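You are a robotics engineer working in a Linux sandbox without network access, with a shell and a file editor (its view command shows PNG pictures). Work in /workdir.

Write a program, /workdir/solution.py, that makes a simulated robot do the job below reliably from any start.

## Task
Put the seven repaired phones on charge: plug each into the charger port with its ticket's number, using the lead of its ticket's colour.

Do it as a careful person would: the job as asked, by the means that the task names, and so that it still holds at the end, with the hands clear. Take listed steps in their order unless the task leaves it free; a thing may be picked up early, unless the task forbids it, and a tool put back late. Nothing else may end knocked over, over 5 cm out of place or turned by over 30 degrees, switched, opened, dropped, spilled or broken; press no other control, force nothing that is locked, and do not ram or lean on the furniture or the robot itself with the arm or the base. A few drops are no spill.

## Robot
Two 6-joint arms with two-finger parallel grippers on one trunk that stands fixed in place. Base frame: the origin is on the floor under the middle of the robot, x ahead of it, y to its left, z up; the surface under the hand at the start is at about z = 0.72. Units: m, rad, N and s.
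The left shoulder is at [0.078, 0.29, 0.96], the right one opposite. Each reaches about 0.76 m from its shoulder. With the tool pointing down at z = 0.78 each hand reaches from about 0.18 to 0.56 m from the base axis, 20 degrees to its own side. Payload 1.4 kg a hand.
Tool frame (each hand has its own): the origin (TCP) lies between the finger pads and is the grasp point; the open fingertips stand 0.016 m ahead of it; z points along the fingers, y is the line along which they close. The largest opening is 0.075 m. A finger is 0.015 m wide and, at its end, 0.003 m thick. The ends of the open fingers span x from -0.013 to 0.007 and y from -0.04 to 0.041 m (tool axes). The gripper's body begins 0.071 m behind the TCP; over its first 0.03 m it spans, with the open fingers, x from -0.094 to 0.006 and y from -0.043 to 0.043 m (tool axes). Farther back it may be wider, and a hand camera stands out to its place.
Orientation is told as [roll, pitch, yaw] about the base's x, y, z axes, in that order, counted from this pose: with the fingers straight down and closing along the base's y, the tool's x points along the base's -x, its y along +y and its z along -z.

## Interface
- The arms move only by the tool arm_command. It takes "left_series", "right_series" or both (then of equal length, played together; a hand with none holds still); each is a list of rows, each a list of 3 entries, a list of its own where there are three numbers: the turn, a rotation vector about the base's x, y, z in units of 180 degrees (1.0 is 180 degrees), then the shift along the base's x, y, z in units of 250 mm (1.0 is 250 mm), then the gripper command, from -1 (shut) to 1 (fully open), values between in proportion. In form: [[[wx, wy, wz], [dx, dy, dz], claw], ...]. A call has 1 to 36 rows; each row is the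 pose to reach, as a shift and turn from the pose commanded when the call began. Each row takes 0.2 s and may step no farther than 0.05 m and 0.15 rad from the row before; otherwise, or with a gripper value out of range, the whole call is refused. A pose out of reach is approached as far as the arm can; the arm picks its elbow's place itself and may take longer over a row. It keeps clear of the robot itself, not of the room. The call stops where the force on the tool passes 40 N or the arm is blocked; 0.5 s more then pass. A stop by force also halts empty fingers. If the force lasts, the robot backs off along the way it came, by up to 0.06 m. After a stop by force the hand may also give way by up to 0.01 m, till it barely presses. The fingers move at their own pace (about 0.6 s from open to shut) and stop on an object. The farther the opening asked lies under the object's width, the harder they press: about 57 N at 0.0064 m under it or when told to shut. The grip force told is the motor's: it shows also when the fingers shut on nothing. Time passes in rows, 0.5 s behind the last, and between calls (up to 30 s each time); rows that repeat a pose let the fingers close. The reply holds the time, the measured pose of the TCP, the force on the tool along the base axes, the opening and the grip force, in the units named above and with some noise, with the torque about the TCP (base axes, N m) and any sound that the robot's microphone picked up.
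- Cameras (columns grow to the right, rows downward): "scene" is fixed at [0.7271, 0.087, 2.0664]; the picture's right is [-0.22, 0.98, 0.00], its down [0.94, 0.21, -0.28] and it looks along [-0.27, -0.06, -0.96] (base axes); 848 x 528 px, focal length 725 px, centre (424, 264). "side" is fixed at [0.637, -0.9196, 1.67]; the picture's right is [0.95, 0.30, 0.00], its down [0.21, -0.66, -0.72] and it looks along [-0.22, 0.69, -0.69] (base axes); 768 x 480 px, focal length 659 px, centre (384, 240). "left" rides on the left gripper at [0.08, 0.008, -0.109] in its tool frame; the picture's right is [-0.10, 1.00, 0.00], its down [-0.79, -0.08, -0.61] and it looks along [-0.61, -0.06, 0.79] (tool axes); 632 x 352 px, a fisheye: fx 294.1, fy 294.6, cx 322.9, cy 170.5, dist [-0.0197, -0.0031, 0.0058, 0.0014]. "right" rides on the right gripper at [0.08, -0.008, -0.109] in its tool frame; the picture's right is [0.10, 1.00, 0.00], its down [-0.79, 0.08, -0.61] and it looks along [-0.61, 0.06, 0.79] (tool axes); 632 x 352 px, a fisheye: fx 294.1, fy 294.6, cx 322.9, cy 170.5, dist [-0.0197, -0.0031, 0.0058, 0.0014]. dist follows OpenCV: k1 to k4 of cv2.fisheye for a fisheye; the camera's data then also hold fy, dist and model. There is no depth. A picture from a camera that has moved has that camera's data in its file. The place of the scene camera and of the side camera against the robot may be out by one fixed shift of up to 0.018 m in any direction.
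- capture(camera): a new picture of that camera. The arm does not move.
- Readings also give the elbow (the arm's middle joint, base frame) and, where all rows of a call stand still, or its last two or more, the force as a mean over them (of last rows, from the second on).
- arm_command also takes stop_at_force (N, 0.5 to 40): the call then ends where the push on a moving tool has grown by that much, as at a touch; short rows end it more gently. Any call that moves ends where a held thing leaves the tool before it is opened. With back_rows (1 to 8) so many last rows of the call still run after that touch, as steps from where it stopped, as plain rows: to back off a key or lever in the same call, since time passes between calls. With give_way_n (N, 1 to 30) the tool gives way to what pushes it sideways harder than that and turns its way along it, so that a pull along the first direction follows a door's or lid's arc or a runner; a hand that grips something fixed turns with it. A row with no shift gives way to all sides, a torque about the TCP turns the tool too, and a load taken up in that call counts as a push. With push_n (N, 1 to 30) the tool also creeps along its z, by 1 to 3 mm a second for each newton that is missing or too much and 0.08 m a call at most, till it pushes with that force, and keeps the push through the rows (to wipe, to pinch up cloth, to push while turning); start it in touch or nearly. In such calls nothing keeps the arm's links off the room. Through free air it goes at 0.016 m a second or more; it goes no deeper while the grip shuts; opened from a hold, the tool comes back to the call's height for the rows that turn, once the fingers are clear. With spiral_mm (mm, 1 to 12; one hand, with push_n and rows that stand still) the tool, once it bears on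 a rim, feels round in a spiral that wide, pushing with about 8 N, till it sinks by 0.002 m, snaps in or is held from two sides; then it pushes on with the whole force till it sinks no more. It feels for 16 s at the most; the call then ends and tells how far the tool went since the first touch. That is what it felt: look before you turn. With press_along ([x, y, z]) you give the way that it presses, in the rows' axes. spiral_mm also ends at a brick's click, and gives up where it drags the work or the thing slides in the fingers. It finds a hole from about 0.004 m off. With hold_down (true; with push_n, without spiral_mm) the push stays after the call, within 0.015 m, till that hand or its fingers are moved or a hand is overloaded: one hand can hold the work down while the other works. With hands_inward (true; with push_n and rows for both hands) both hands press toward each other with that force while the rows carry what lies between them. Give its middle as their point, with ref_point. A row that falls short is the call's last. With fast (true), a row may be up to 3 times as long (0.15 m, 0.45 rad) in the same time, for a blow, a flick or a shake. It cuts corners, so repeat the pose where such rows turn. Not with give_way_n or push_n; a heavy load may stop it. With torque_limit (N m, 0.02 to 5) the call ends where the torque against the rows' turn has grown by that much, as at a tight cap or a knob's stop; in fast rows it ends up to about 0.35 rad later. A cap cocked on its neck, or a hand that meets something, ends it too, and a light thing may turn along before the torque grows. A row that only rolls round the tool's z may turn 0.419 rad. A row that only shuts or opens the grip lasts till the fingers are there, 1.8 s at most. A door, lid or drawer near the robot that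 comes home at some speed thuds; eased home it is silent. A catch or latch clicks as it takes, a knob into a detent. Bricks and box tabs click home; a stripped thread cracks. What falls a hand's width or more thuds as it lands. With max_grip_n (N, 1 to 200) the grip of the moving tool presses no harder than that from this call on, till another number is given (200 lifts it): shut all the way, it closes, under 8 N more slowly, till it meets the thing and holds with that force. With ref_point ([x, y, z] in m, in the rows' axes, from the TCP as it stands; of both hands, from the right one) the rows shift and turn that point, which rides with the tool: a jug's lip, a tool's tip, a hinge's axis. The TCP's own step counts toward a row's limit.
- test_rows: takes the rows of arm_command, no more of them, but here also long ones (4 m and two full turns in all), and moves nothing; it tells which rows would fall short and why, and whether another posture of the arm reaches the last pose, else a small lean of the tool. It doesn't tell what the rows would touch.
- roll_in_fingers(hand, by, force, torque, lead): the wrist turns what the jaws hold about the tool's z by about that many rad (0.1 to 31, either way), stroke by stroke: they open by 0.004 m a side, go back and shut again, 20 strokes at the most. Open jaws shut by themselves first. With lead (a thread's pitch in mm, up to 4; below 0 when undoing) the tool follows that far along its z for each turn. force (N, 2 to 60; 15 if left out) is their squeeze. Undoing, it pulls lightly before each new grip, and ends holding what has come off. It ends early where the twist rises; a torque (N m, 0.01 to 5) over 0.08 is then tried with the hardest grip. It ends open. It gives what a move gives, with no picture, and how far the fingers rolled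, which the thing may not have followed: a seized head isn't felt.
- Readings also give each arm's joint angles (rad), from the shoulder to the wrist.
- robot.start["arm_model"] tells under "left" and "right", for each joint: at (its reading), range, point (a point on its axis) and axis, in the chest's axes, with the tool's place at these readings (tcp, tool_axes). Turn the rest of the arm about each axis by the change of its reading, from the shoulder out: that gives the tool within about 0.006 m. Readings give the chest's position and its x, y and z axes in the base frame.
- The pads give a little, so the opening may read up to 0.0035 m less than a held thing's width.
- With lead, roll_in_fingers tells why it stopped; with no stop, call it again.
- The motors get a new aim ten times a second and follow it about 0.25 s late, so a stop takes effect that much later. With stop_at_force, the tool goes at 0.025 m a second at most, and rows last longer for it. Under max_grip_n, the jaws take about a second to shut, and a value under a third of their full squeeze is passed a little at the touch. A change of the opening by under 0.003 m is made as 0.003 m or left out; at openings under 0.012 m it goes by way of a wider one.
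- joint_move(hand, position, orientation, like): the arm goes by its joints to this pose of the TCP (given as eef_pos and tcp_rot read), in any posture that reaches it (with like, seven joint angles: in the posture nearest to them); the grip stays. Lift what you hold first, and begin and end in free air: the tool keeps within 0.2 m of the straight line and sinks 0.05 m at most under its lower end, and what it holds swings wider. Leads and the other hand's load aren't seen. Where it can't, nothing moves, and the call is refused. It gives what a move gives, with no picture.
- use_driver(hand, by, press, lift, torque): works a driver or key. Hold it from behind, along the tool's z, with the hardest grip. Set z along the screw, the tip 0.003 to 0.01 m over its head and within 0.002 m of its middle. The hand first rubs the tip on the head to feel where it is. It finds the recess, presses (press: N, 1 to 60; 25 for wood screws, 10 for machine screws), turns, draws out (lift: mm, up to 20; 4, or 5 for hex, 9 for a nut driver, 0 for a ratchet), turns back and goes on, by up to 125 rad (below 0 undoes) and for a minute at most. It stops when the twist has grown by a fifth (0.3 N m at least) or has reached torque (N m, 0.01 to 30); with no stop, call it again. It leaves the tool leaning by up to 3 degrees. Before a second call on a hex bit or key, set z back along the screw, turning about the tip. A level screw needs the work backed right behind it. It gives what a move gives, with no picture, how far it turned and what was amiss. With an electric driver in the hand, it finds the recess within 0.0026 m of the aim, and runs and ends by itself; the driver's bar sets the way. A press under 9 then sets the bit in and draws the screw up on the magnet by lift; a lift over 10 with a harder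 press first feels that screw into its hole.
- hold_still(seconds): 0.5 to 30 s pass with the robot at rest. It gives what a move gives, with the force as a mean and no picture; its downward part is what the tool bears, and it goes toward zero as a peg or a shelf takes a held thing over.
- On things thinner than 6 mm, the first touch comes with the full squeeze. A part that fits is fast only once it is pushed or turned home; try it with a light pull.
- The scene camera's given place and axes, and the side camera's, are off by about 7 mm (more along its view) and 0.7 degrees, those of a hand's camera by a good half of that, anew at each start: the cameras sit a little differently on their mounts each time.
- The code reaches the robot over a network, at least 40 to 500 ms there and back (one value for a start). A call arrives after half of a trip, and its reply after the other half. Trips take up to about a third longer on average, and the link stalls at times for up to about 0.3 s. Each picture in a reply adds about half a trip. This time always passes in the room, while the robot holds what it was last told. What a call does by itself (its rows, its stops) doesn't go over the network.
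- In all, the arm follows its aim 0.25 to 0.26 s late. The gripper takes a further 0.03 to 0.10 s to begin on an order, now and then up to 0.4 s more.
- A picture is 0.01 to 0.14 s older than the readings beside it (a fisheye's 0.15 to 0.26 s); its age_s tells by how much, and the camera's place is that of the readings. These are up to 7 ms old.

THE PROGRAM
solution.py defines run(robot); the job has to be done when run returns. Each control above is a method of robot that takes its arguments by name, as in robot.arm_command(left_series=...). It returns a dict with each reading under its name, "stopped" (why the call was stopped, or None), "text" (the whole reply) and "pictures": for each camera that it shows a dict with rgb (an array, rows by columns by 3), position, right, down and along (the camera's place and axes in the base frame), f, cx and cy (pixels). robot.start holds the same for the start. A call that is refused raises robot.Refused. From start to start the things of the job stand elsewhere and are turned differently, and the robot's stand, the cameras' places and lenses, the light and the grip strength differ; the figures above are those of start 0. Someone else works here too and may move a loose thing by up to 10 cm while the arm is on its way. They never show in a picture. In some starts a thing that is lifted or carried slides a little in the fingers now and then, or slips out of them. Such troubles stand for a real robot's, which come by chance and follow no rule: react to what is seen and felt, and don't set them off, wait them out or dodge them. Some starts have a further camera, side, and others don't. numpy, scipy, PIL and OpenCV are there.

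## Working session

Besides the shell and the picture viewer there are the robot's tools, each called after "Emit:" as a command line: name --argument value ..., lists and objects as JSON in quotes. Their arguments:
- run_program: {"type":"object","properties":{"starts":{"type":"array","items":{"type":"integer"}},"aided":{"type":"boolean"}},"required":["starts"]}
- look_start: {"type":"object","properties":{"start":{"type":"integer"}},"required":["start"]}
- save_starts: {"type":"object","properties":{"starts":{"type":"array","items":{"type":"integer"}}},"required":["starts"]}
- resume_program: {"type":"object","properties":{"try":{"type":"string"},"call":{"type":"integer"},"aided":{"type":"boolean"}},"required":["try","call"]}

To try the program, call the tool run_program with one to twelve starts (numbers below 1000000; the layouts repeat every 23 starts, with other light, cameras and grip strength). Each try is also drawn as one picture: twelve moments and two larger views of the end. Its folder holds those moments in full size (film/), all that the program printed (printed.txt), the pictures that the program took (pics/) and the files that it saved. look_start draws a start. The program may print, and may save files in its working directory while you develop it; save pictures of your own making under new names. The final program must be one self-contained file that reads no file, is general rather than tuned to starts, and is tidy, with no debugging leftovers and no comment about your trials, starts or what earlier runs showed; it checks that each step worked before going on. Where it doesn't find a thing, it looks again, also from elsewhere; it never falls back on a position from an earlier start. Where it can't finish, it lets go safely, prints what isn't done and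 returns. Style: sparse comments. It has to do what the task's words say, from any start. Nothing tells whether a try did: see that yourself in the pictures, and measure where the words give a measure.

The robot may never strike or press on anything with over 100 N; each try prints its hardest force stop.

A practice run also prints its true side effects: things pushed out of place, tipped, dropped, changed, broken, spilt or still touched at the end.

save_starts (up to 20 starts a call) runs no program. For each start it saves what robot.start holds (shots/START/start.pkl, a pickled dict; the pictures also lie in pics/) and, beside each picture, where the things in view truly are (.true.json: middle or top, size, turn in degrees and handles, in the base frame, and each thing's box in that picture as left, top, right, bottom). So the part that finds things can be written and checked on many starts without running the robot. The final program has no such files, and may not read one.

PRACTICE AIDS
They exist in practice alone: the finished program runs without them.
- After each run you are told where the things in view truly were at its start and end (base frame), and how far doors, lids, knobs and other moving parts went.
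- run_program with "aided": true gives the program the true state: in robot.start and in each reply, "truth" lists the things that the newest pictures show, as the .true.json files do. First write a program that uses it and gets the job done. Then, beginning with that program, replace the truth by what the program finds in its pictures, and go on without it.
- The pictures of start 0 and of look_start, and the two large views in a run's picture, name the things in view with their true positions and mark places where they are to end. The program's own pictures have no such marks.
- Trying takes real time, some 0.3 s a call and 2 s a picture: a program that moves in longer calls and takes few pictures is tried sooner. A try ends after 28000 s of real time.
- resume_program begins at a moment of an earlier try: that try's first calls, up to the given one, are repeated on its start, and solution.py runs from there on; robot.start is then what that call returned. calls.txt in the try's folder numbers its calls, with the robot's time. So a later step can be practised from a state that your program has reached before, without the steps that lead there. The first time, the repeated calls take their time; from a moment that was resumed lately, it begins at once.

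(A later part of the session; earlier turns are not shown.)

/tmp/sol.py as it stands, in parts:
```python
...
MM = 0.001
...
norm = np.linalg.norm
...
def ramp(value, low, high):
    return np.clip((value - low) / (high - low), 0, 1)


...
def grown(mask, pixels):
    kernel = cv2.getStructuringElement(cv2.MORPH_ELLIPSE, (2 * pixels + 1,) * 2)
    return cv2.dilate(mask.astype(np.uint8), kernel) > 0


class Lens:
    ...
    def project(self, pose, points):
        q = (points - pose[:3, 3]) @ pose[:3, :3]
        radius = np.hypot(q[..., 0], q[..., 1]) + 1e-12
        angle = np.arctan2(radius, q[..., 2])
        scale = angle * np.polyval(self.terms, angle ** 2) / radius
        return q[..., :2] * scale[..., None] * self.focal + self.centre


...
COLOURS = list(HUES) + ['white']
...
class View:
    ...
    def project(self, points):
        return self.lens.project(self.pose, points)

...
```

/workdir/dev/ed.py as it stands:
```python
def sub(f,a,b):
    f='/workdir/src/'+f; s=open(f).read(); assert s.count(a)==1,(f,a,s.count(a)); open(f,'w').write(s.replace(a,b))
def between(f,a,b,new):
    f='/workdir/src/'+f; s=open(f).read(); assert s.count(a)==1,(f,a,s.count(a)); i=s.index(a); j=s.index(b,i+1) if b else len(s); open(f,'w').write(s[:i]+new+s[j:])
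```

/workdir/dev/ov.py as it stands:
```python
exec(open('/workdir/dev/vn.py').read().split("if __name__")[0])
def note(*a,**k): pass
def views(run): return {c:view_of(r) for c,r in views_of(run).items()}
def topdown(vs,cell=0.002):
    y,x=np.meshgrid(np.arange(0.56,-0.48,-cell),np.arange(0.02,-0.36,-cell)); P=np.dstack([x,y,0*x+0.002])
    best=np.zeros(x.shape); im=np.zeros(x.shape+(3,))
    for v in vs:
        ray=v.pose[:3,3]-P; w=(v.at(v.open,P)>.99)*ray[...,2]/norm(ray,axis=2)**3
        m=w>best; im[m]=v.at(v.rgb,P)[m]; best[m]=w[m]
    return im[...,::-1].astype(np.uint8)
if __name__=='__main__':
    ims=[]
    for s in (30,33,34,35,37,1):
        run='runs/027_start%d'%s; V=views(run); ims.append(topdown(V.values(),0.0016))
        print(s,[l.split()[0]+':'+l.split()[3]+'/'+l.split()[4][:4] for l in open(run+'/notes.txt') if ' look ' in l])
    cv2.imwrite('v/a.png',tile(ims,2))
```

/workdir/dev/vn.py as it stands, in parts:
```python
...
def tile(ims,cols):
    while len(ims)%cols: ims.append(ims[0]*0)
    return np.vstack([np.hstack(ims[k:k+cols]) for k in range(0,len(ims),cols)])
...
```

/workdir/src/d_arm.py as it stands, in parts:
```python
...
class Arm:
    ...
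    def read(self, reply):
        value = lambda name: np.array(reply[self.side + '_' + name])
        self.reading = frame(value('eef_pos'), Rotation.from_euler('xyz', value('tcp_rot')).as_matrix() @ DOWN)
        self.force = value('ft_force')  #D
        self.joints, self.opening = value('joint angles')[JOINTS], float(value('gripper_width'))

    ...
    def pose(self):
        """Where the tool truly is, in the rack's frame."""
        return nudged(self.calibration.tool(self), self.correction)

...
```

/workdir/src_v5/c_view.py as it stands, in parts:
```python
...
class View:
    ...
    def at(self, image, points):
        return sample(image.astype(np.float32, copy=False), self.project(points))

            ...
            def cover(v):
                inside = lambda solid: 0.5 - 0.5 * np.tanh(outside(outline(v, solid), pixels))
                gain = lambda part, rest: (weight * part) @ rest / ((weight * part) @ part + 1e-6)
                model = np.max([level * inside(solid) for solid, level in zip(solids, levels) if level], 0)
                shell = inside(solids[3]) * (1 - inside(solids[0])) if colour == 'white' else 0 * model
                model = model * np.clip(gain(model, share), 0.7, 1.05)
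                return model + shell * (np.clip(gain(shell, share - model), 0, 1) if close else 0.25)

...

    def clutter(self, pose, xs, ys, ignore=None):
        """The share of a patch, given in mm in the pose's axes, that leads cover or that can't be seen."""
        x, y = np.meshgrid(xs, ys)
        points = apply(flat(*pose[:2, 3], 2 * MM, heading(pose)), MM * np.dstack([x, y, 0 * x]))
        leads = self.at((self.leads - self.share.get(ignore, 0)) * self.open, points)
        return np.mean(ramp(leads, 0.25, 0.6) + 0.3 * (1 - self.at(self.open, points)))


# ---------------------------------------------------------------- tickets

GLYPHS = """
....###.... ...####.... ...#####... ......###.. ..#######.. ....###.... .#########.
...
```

View /workdir/v/a.png

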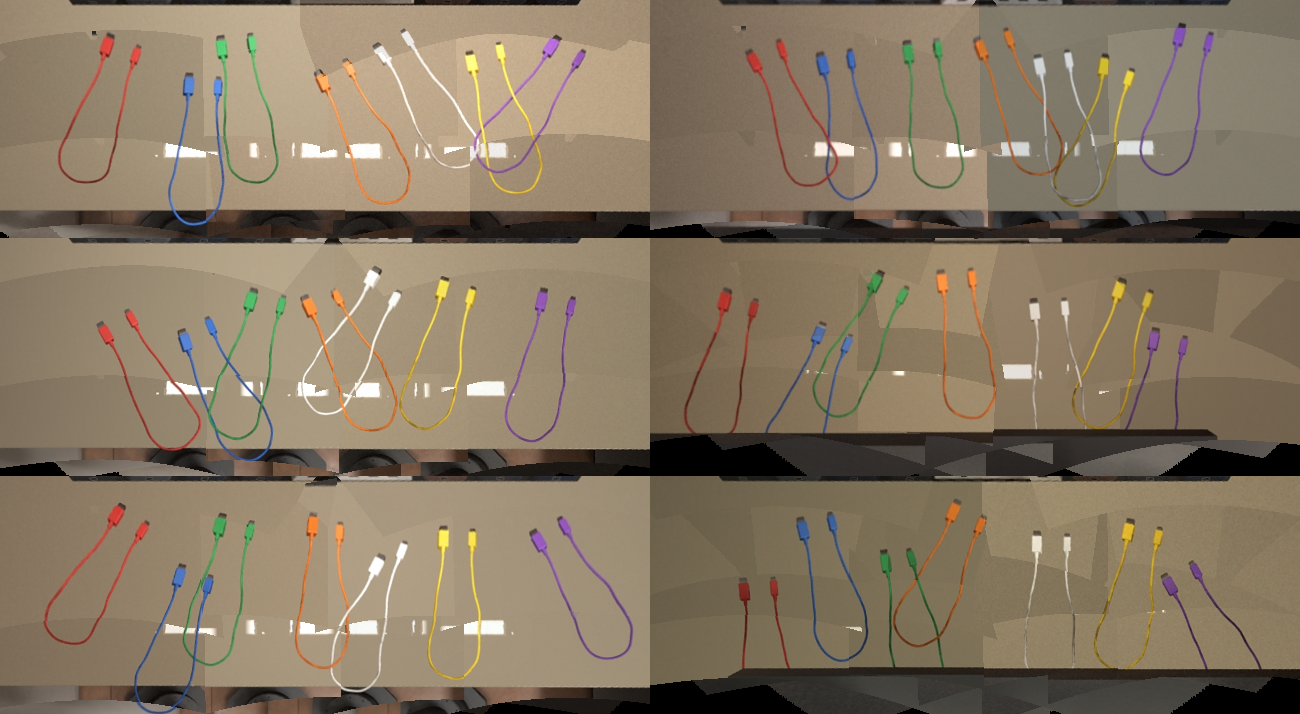

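```bash
cd /workdir; cat > dev/ov2.py <<'E'
exec(open('dev/ov.py').read().split("if __name__=='__main__':\n    ims")[0])
def cable(v,colour):
    own=(ramp(v.share[colour],0.2,0.6)*v.table).astype(np.float32)
    return cv2.morphologyEx(own,cv2.MORPH_TOPHAT,np.ones((9,9))) if colour=='white' else own
def covering(v):
    own=[cable(v,c) for c in COLOURS]; gaps=[]
    for im in own:
        b=np.zeros_like(im)
        for d,a in itertools.product((5,8),np.arange(16)*np.pi/16):
            k=np.zeros((17,17),np.uint8); i,j=np.round(d*np.array([np.cos(a),np.sin(a)])).astype(int); k[8+i,8+j]=k[8-i,8-j]=1
            b=np.maximum(b,cv2.erode(im,k))
        gaps.append(b)
    return np.array(own).reshape(7,-1)@np.array(gaps).reshape(7,-1).T*(1-np.eye(7))
for s in (30,33,34,35,37,1):
    V=views('runs/027_start%d'%s); t=time.time(); C=[covering(v) for v in V.values()]; T=sum(C); 
    print(s,'%.1fs'%(time.time()-t),' '.join('%s>%s %d:%d'%(COLOURS[i][0],COLOURS[j][0],T[i,j],T[j,i]) for i in range(7) for j in range(7) if T[i,j]>max(T[j,i],2)))
E
python3 dev/ov2.py
```

```text
30 0.4s g>w 9:0 y>w 6:4 o>y 9:0 o>r 81:67 o>p 6:0 o>w 42:0 p>y 70:51 p>w 147:97 b>g 7:0 b>r 2:0 b>p 27:22 w>b 57:53
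33 0.3s g>w 6:0 y>o 56:17 y>w 68:2 r>y 2:1 r>o 18:6 r>p 43:37 r>b 74:8 r>w 15:2 p>b 30:4 b>w 58:52 w>o 49:24 w>p 24:22
34 0.3s g>b 238:137 y>w 19:10 o>y 24:24 o>w 164:56 r>g 4:0 r>o 11:0 r>b 4:0 r>w 49:0 p>w 48:30 b>p 9:6 b>w 121:4 w>g 17:5
35 0.3s g>b 47:35 g>w 20:0 y>o 2:0 o>w 3:0 r>o 3:0 p>b 3:0 p>w 45:0 b>w 51:26 w>y 74:60
37 0.3s g>w 16:11 r>o 3:1 r>w 2:1 p>w 18:9 b>g 50:9 b>w 77:62 w>o 94:59
1 0.3s g>o 82:78 g>w 34:0 y>g 54:8 y>o 67:6 y>w 18:0 o>w 58:6 r>o 4:1 r>w 6:0 p>w 10:8 b>w 50:43
```

```bash
cd /workdir; cat > dev/ov3.py <<'E'
exec(open('dev/ov.py').read().split("if __name__=='__main__':\n    ims")[0])
COL=dict(green=(0,200,0),yellow=(0,255,255),orange=(0,128,255),red=(0,0,255),purple=(255,0,200),blue=(255,100,0),white=(255,255,255))
ims=[]
for s,c,p in ((30,26,(-0.22,-0.25)),(34,13,(-0.22,0.19)),(33,24,(-0.24,-0.11)),(1,13,(-0.18,0.11))):
    v=views('runs/027_start%d'%s)[c]; u=v.project(np.r_[p,0]).astype(int); x0,y0=max(0,u[0]-75),max(0,u[1]-55); sl=np.s_[y0:y0+110,x0:x0+150]
    cl=sum(ramp(v.share[k],0.2,0.6)[...,None]*np.array(COL[k]) for k in COLOURS)*v.table[...,None]
    ims+=[cv2.resize(a[sl].astype(np.uint8).copy(),None,fx=2.4,fy=2.4,interpolation=cv2.INTER_NEAREST) for a in (v.rgb[...,::-1],cl.clip(0,255))]
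cv2.imwrite('v/a.png',tile(ims,4))
E
python3 dev/ov3.py
```

```text
(no output)
```

View /workdir/v/a.png

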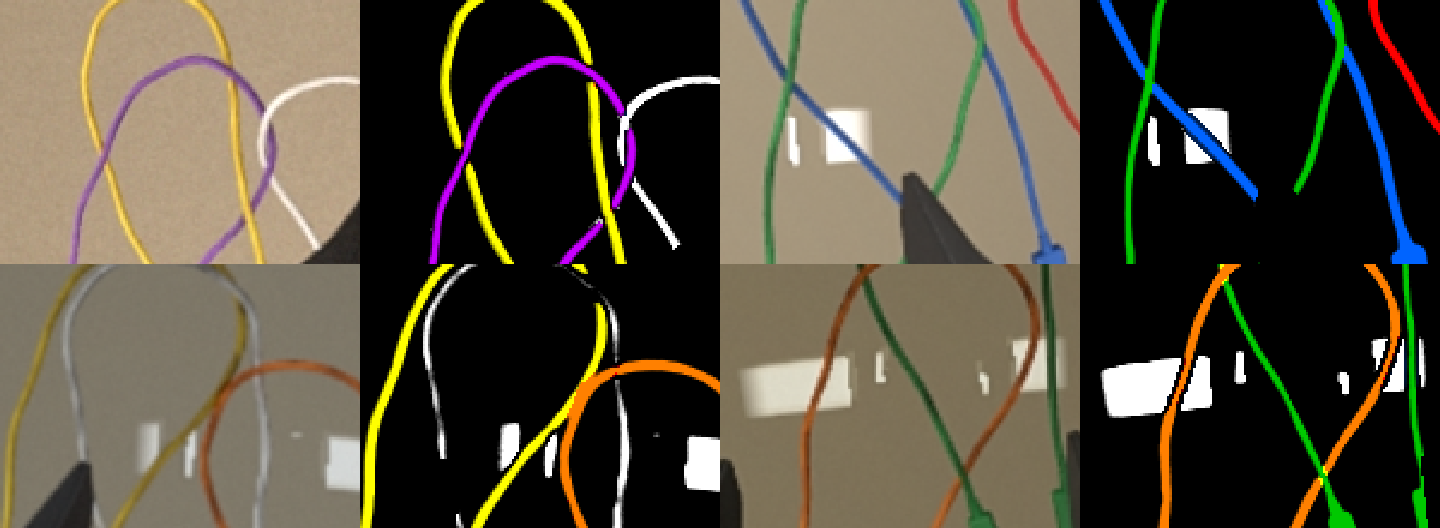

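```bash
cd /workdir; python3 - <<'E'
exec(open('dev/ed.py').read())
# ---- tracing
sub('c_view.py','''    def clutter(self, pose, xs, ys, ignore=None):''','''    def cable(self, colour, points):
        """Whether this lead shows at points of the table. Broad patches of glare don't count as the white one."""
        own = (ramp(self.share[colour], 0.2, 0.6) * self.table).astype(np.float32)
        if colour == 'white':
            own = cv2.morphologyEx(own, cv2.MORPH_TOPHAT, np.ones((9, 9)))
        ray = self.pose[:3, 3] - points
        return (self.at(own, points) > 0.5) & (ray[..., 2] > 0.55 * norm(ray, axis=-1))

    def clutter(self, pose, xs, ys, ignore=None):''')
sub('c_view.py','''

# ---------------------------------------------------------------- tickets''','''

def trace(colour, views):
    """The points of the table that longer stretches of this lead cover."""
    x, y = np.mgrid[-0.3:0:2 * MM, -0.48:0.56:2 * MM]
    points = np.dstack([x, y, 0 * x + 2 * MM])
    own = np.any([view.cable(colour, points) for view in views], 0)
    _, labels, boxes, _ = cv2.connectedComponentsWithStats(grown(own, 3).astype(np.uint8))
    long = (norm(boxes[:, 2:4], axis=1) > 36) & (np.bincount(labels[own], minlength=len(boxes)) > 40)
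    return points[own & long[labels], :2]


# ---------------------------------------------------------------- tickets''')
E
cat > dev/ov4.py <<'E'
exec(open('dev/ov.py').read().split("if __name__=='__main__':\n    ims")[0])
COL=dict(green=(0,200,0),yellow=(0,255,255),orange=(0,128,255),red=(0,0,255),purple=(255,0,200),blue=(255,100,0),white=(255,255,255))
ims=[]; out={}
for s in (30,33,34,35,37,1):
    V=list(views('runs/027_start%d'%s).values()); im=np.zeros((160,525,3),np.uint8); t=time.time()
    for c in COLOURS:
        p=trace(c,V); out[s,c]=p; im[(-p[:,0]/0.002).round().astype(int),((0.56-p[:,1])/0.002).round().astype(int)]=COL[c]
    ims.append(im); print('%.1f'%(time.time()-t))
pickle.dump(out,open('dev/traces.pkl','wb')); cv2.imwrite('v/a.png',tile(ims,2))
E
python3 dev/ov4.py
```

```text
0.4
0.3
0.3
0.3
0.3
0.3
```

View /workdir/v/a.png

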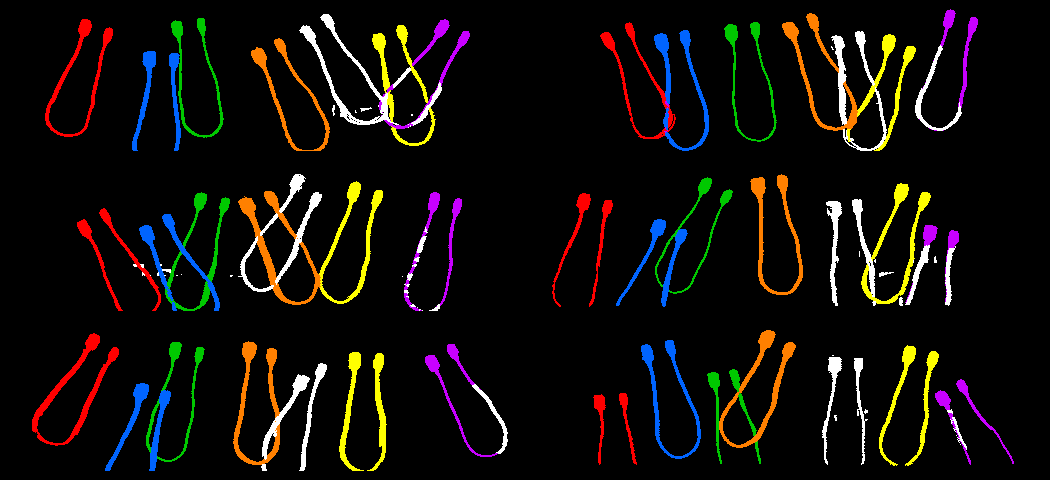

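```bash
cd /workdir && ls && wc -l src/*.py dev/tail.py && cat dev/build.sh && cat dev/tail.py && cat src/a_geometry.py
```

```text
__pycache__
dev
pics
runs
shots
solution.py
src
src_v1
src_v2
src_v3
src_v4
src_v5
start0
sur
v
  209 src/a_geometry.py
  104 src/b_rack.py
  285 src/c_view.py
  190 src/d_arm.py
  257 src/e_plan.py
   83 src/f_insert.py
  561 src/g_job.py
   13 src/z_main.py
   26 dev/tail.py
 1728 total
#!/bin/bash
# build.sh [main file]
set -e
cd /workdir; cat src/[a-y]_*.py ${1:-src/z_main.py} dev/tail.py > /tmp/sol.py; python3 -c "
import runpy; assert 'run' in runpy.run_path('/tmp/sol.py')"; python3 -m pyflakes /tmp/sol.py 2>/dev/null | grep -i undefined || true; cp /tmp/sol.py solution.py; echo built

import pickle as _pk, time as _t
_CAP=620; _LOG=[]; _N=[0]; _ROBOT=[None]
np.set_printoptions(precision=2,suppress=True,linewidth=200)
def _fmt(a):
    if isinstance(a,(float,np.floating)): return '%.4g'%a
    if isinstance(a,np.ndarray) and abs(a).max()<1 and a.size<4: return str(np.round(a*1e3,1))+'mm'
    return str(a)
def note(*a,view=None,arm=None):
    line='%d %s'%(_N[0],' '.join(map(_fmt,a))); rec=dict(line=line,call=_N[0])
    if view is not None: rec.update(jpg=cv2.imencode('.png',view.rgb)[1],pose=view.pose,mount=arm.mount,opening=arm.opening,side=arm.side,held=arm.held and (arm.held.colour,arm.held.kind.name,arm.held.pose),rack=arm.calibration.parts(arm.side)[0],truth=_ROBOT[0].truth)
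    _LOG.append(rec)
class _Spy:
    def __init__(s,r): s.r=r; s.start=r.start; s.Refused=r.Refused; s.truth=None
    def __getattr__(s,n):
        def f(**k):
            if _N[0]>=_CAP: raise SystemError('call cap')
            _N[0]+=1; rep=getattr(s.r,n)(**k); s.truth=rep.get('truth'); s.last=rep; return rep
        return f
_run=run
def run(robot):
    _ROBOT[0]=_Spy(robot); t=_t.time()
    try: _run(_ROBOT[0])
    except SystemError as e: print(e)
    finally:
        open('notes.txt','w').write('\n'.join(r['line'] for r in _LOG)+'\n'); _pk.dump(_LOG,open('notes.pkl','wb')); print('real %d s'%(_t.time()-t))
"""Puts the seven repaired phones on charge.

All planning is done in the rack's frame: origin on the table under the middle of the
charger's face, x into the rack, y to the left, z up. The hand cameras find their own
pose in that frame from the rack's edges, so the arms' reading errors drop out.
"""
import itertools
from collections import Counter, namedtuple
from contextlib import suppress
from functools import cache

import cv2
import numpy as np
from scipy.optimize import least_squares, linear_sum_assignment
from scipy.spatial.transform import Rotation

MM = 0.001
X, Y, Z = np.eye(3)
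SIDES = {'left': 1, 'right': -1}
TABLE_HEIGHT = 0.72
inv = np.linalg.inv
norm = np.linalg.norm


# ---------------------------------------------------------------- geometry

def turn(vector):
    return Rotation.from_rotvec(vector).as_matrix()


def rotvec(matrix):
    return Rotation.from_matrix(matrix).as_rotvec()


def frame(position=(0, 0, 0), axes=np.eye(3)):
    pose = np.eye(4)
    pose[:3, :3], pose[:3, 3] = axes, position
    return pose


def flat(x, y, z, yaw=0.0):
    return frame((x, y, z), turn(Z * yaw))


def apply(pose, points):
    return np.asarray(points, float) @ pose[:3, :3].T + pose[:3, 3]


def nudged(pose, step):
    """The pose turned about its own origin by step[:3] and shifted by step[3:]."""
    return frame(pose[:3, 3] + step[3:], turn(step[:3]) @ pose[:3, :3])


def shifted(pose, shift):
    return frame(pose[:3, 3] + shift, pose[:3, :3])


def gap(goal, pose):
    return np.r_[rotvec(goal[:3, :3] @ pose[:3, :3].T), goal[:3, 3] - pose[:3, 3]]


def heading(pose):
    return np.arctan2(pose[1, 0], pose[0, 0])


def squared(axes):
    u, _, v = np.linalg.svd(np.array(axes, float))
    return u @ v


def ramp(value, low, high):
    return np.clip((value - low) / (high - low), 0, 1)


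def sample(image, uv):
    grid = uv.astype(np.float32).reshape(len(uv), -1, 2)
    values = cv2.remap(image, grid[..., 0], grid[..., 1], cv2.INTER_LINEAR)
    return values.reshape(uv.shape[:-1] + image.shape[2:])


def grown(mask, pixels):
    kernel = cv2.getStructuringElement(cv2.MORPH_ELLIPSE, (2 * pixels + 1,) * 2)
    return cv2.dilate(mask.astype(np.uint8), kernel) > 0


class Lens:
    def __init__(self, picture):
        self.focal = np.array([picture['f'], picture['fy']])
        self.centre = np.array([picture['cx'], picture['cy']])
        self.terms = np.r_[picture['dist'][::-1], 1.0]
        rows, columns = np.indices(picture['rgb'].shape[:2])
        m = (np.dstack([columns, rows]) - self.centre) / self.focal
        radius = norm(m, axis=2) + 1e-9
        angle = radius
        for _ in range(6):
            angle = radius / np.polyval(self.terms, angle ** 2)
        self.rays = np.dstack([m * (np.sin(angle) / radius)[..., None], np.cos(angle)])
        self.rim = radius > 1.04
        self.rim[[0, 1, -2, -1]] = self.rim[:, [0, 1, -2, -1]] = True

    def project(self, pose, points):
        q = (points - pose[:3, 3]) @ pose[:3, :3]
        radius = np.hypot(q[..., 0], q[..., 1]) + 1e-12
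        angle = np.arctan2(radius, q[..., 2])
        scale = angle * np.polyval(self.terms, angle ** 2) / radius
        return q[..., :2] * scale[..., None] * self.focal + self.centre


# ---------------------------------------------------------------- edge fitting

Edges = namedtuple('Edges', 'points along bright part')


def edges_of(lines):
    """Sample points on lines given as (from, to, bright side, count, part)."""
    rows = []
    for a, b, bright, count, part in lines:
        a, b = np.array(a, float), np.array(b, float)
        rows += [(a + (b - a) * (k + 1) / (count + 1), (b - a) / norm(b - a), bright, part)
                 for k in range(count)]
    return Edges(*map(np.array, zip(*rows)))


def rectangle(middle, u, v, sign, counts, part):
    lines = []
    for s in (1, -1):
        lines.append((middle + s * v - u, middle + s * v + u, -s * sign * v / norm(v), counts[0], part))
        lines.append((middle + s * u - v, middle + s * u + v, -s * sign * u / norm(u), counts[1], part))
    return lines


def edge_normals(lens, pose, edges):
    uv = lens.project(pose, edges.points)
    along = lens.project(pose, edges.points + 1e-4 * edges.along) - uv
    bright = lens.project(pose, edges.points + 1e-4 * edges.bright) - uv
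    normal = along[:, ::-1] * [-1, 1] / norm(along, axis=1, keepdims=True)
    return uv, normal * np.sign((normal * bright).sum(1))[:, None]


def edge_offsets(grey, uv, normal, reach):
    """How far along each normal the picture's edge lies, and how clear it is."""
    steps = np.arange(-reach - 1, reach + 1.01, 0.5)
    profile = sample(grey, uv[:, None] + steps[None, :, None] * normal[:, None])
    rise, steps, i = profile[:, 4:] - profile[:, :-4], steps[2:-2], np.arange(len(uv))
    k = np.argmax((rise * np.exp(-0.5 * (steps / reach) ** 2))[:, 1:-1], 1) + 1
    for _ in range(2):
        k = np.clip(k + (rise[i, k + 1] > rise[i, k]) - (rise[i, k - 1] > rise[i, k]), 1, len(steps) - 2)
    a, b, c = rise[i, k - 1], rise[i, k], rise[i, k + 1]
    offset = steps[k] + 0.25 * (a - c) / np.minimum(a - 2 * b + c, -1e-6)
    return offset.clip(-reach, reach), ramp(b / (profile[i, k + 2] + 25), 0.08, 0.38) * (b >= a) * (b >= c)


EdgeFit = namedtuple('EdgeFit', 'pose information matched share')


def fit_edges(lens, grey, pose, edges, spread, reaches=(7, 5, 4, 3, 2, 2), guess=None):
    """The camera pose near `pose` at which the model's edges lie on the picture's."""
    step = np.zeros(6) if guess is None else gap(guess, pose)
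    prior = np.diag(np.repeat(spread, 3) ** -2.0)
    if len(edges.points) < 10:
        return EdgeFit(pose, prior, 0, 0.0)
    for reach in reaches:
        uv, normal = edge_normals(lens, nudged(pose, step), edges)
        offset, clear = edge_offsets(grey, uv, normal, reach)
        slope = np.array([((lens.project(nudged(pose, step + d), edges.points) - uv) * normal).sum(1)
                          for d in 1e-5 * np.eye(6)]).T / 1e-5
        change = np.zeros(6)
        for _ in range(6):
            weight = clear / (1 + ((offset - slope @ change) * 4 / reach) ** 2) ** 2
            information = slope.T @ (slope * weight[:, None]) + prior
            change = np.linalg.solve(information, slope.T @ (weight * offset) - prior @ step)
        step = step + change
    matched = (clear > 0.2) & (abs(offset - slope @ change) < 0.8)
    return EdgeFit(nudged(pose, step), information, matched.sum(), matched.mean())


def grey_of(rgb):
    return cv2.GaussianBlur(rgb.max(2).astype(np.float32), (0, 0), 0.6)


# ---------------------------------------------------------------- fingers

FINGER_BACK = MM * np.array([(5.45, 2.86, 13.9), (5.7, 7.6, -13.7), (6.0, 20.45, -45)])
FINGER_FRONT = MM * np.array([(-5.7, 0, 13.9), (-22, 0.3, -5), (-52, 2.45, -38)])
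FINGER_TIP = MM * np.array([5.45, 0, 13.9])


def finger_edges(opening):
    lines = []
    for s in (1, -1):
        back, front, tip = [(p + Y * opening / 2) * [1, s, 1] for p in (FINGER_BACK, FINGER_FRONT, FINGER_TIP)]
        lines += [(back[k], back[k + 1], s * Y, 7, 'back') for k in (0, 1)]
        lines += [(front[k], front[k + 1], -s * Y, 7, 'front') for k in (0, 1)]
        lines.append((tip + s * Y * MM, back[0] - s * Y * MM, Z, 3, 'tip'))
    return edges_of(lines)


def finger_mask(lens, mount, opening):
    mask = np.zeros(lens.rim.shape, np.uint8)
    root = MM * np.array([(6, 25, -55), (6, 26, -70), (6, 0, -70), (-60, 2, -60), (-30, 25, -60)])
    ends = (np.vstack([FINGER_TIP, FINGER_BACK[:2], FINGER_FRONT[:2]]),
            np.vstack([FINGER_BACK[1:], FINGER_FRONT[1:], root]))
    for s, corners in itertools.product((1, -1), ends):
        uv = lens.project(mount, (corners + Y * opening / 2) * [1, s, 1])
        cv2.fillConvexPoly(mask, cv2.convexHull((uv * 16).astype(np.int32)), 1, shift=4)
    top = lens.project(mount, MM * np.array([0, 0, -62.0]))
    mask[int(top[1]):, 110:530] = 1
    return (mask > 0) | lens.rim
```

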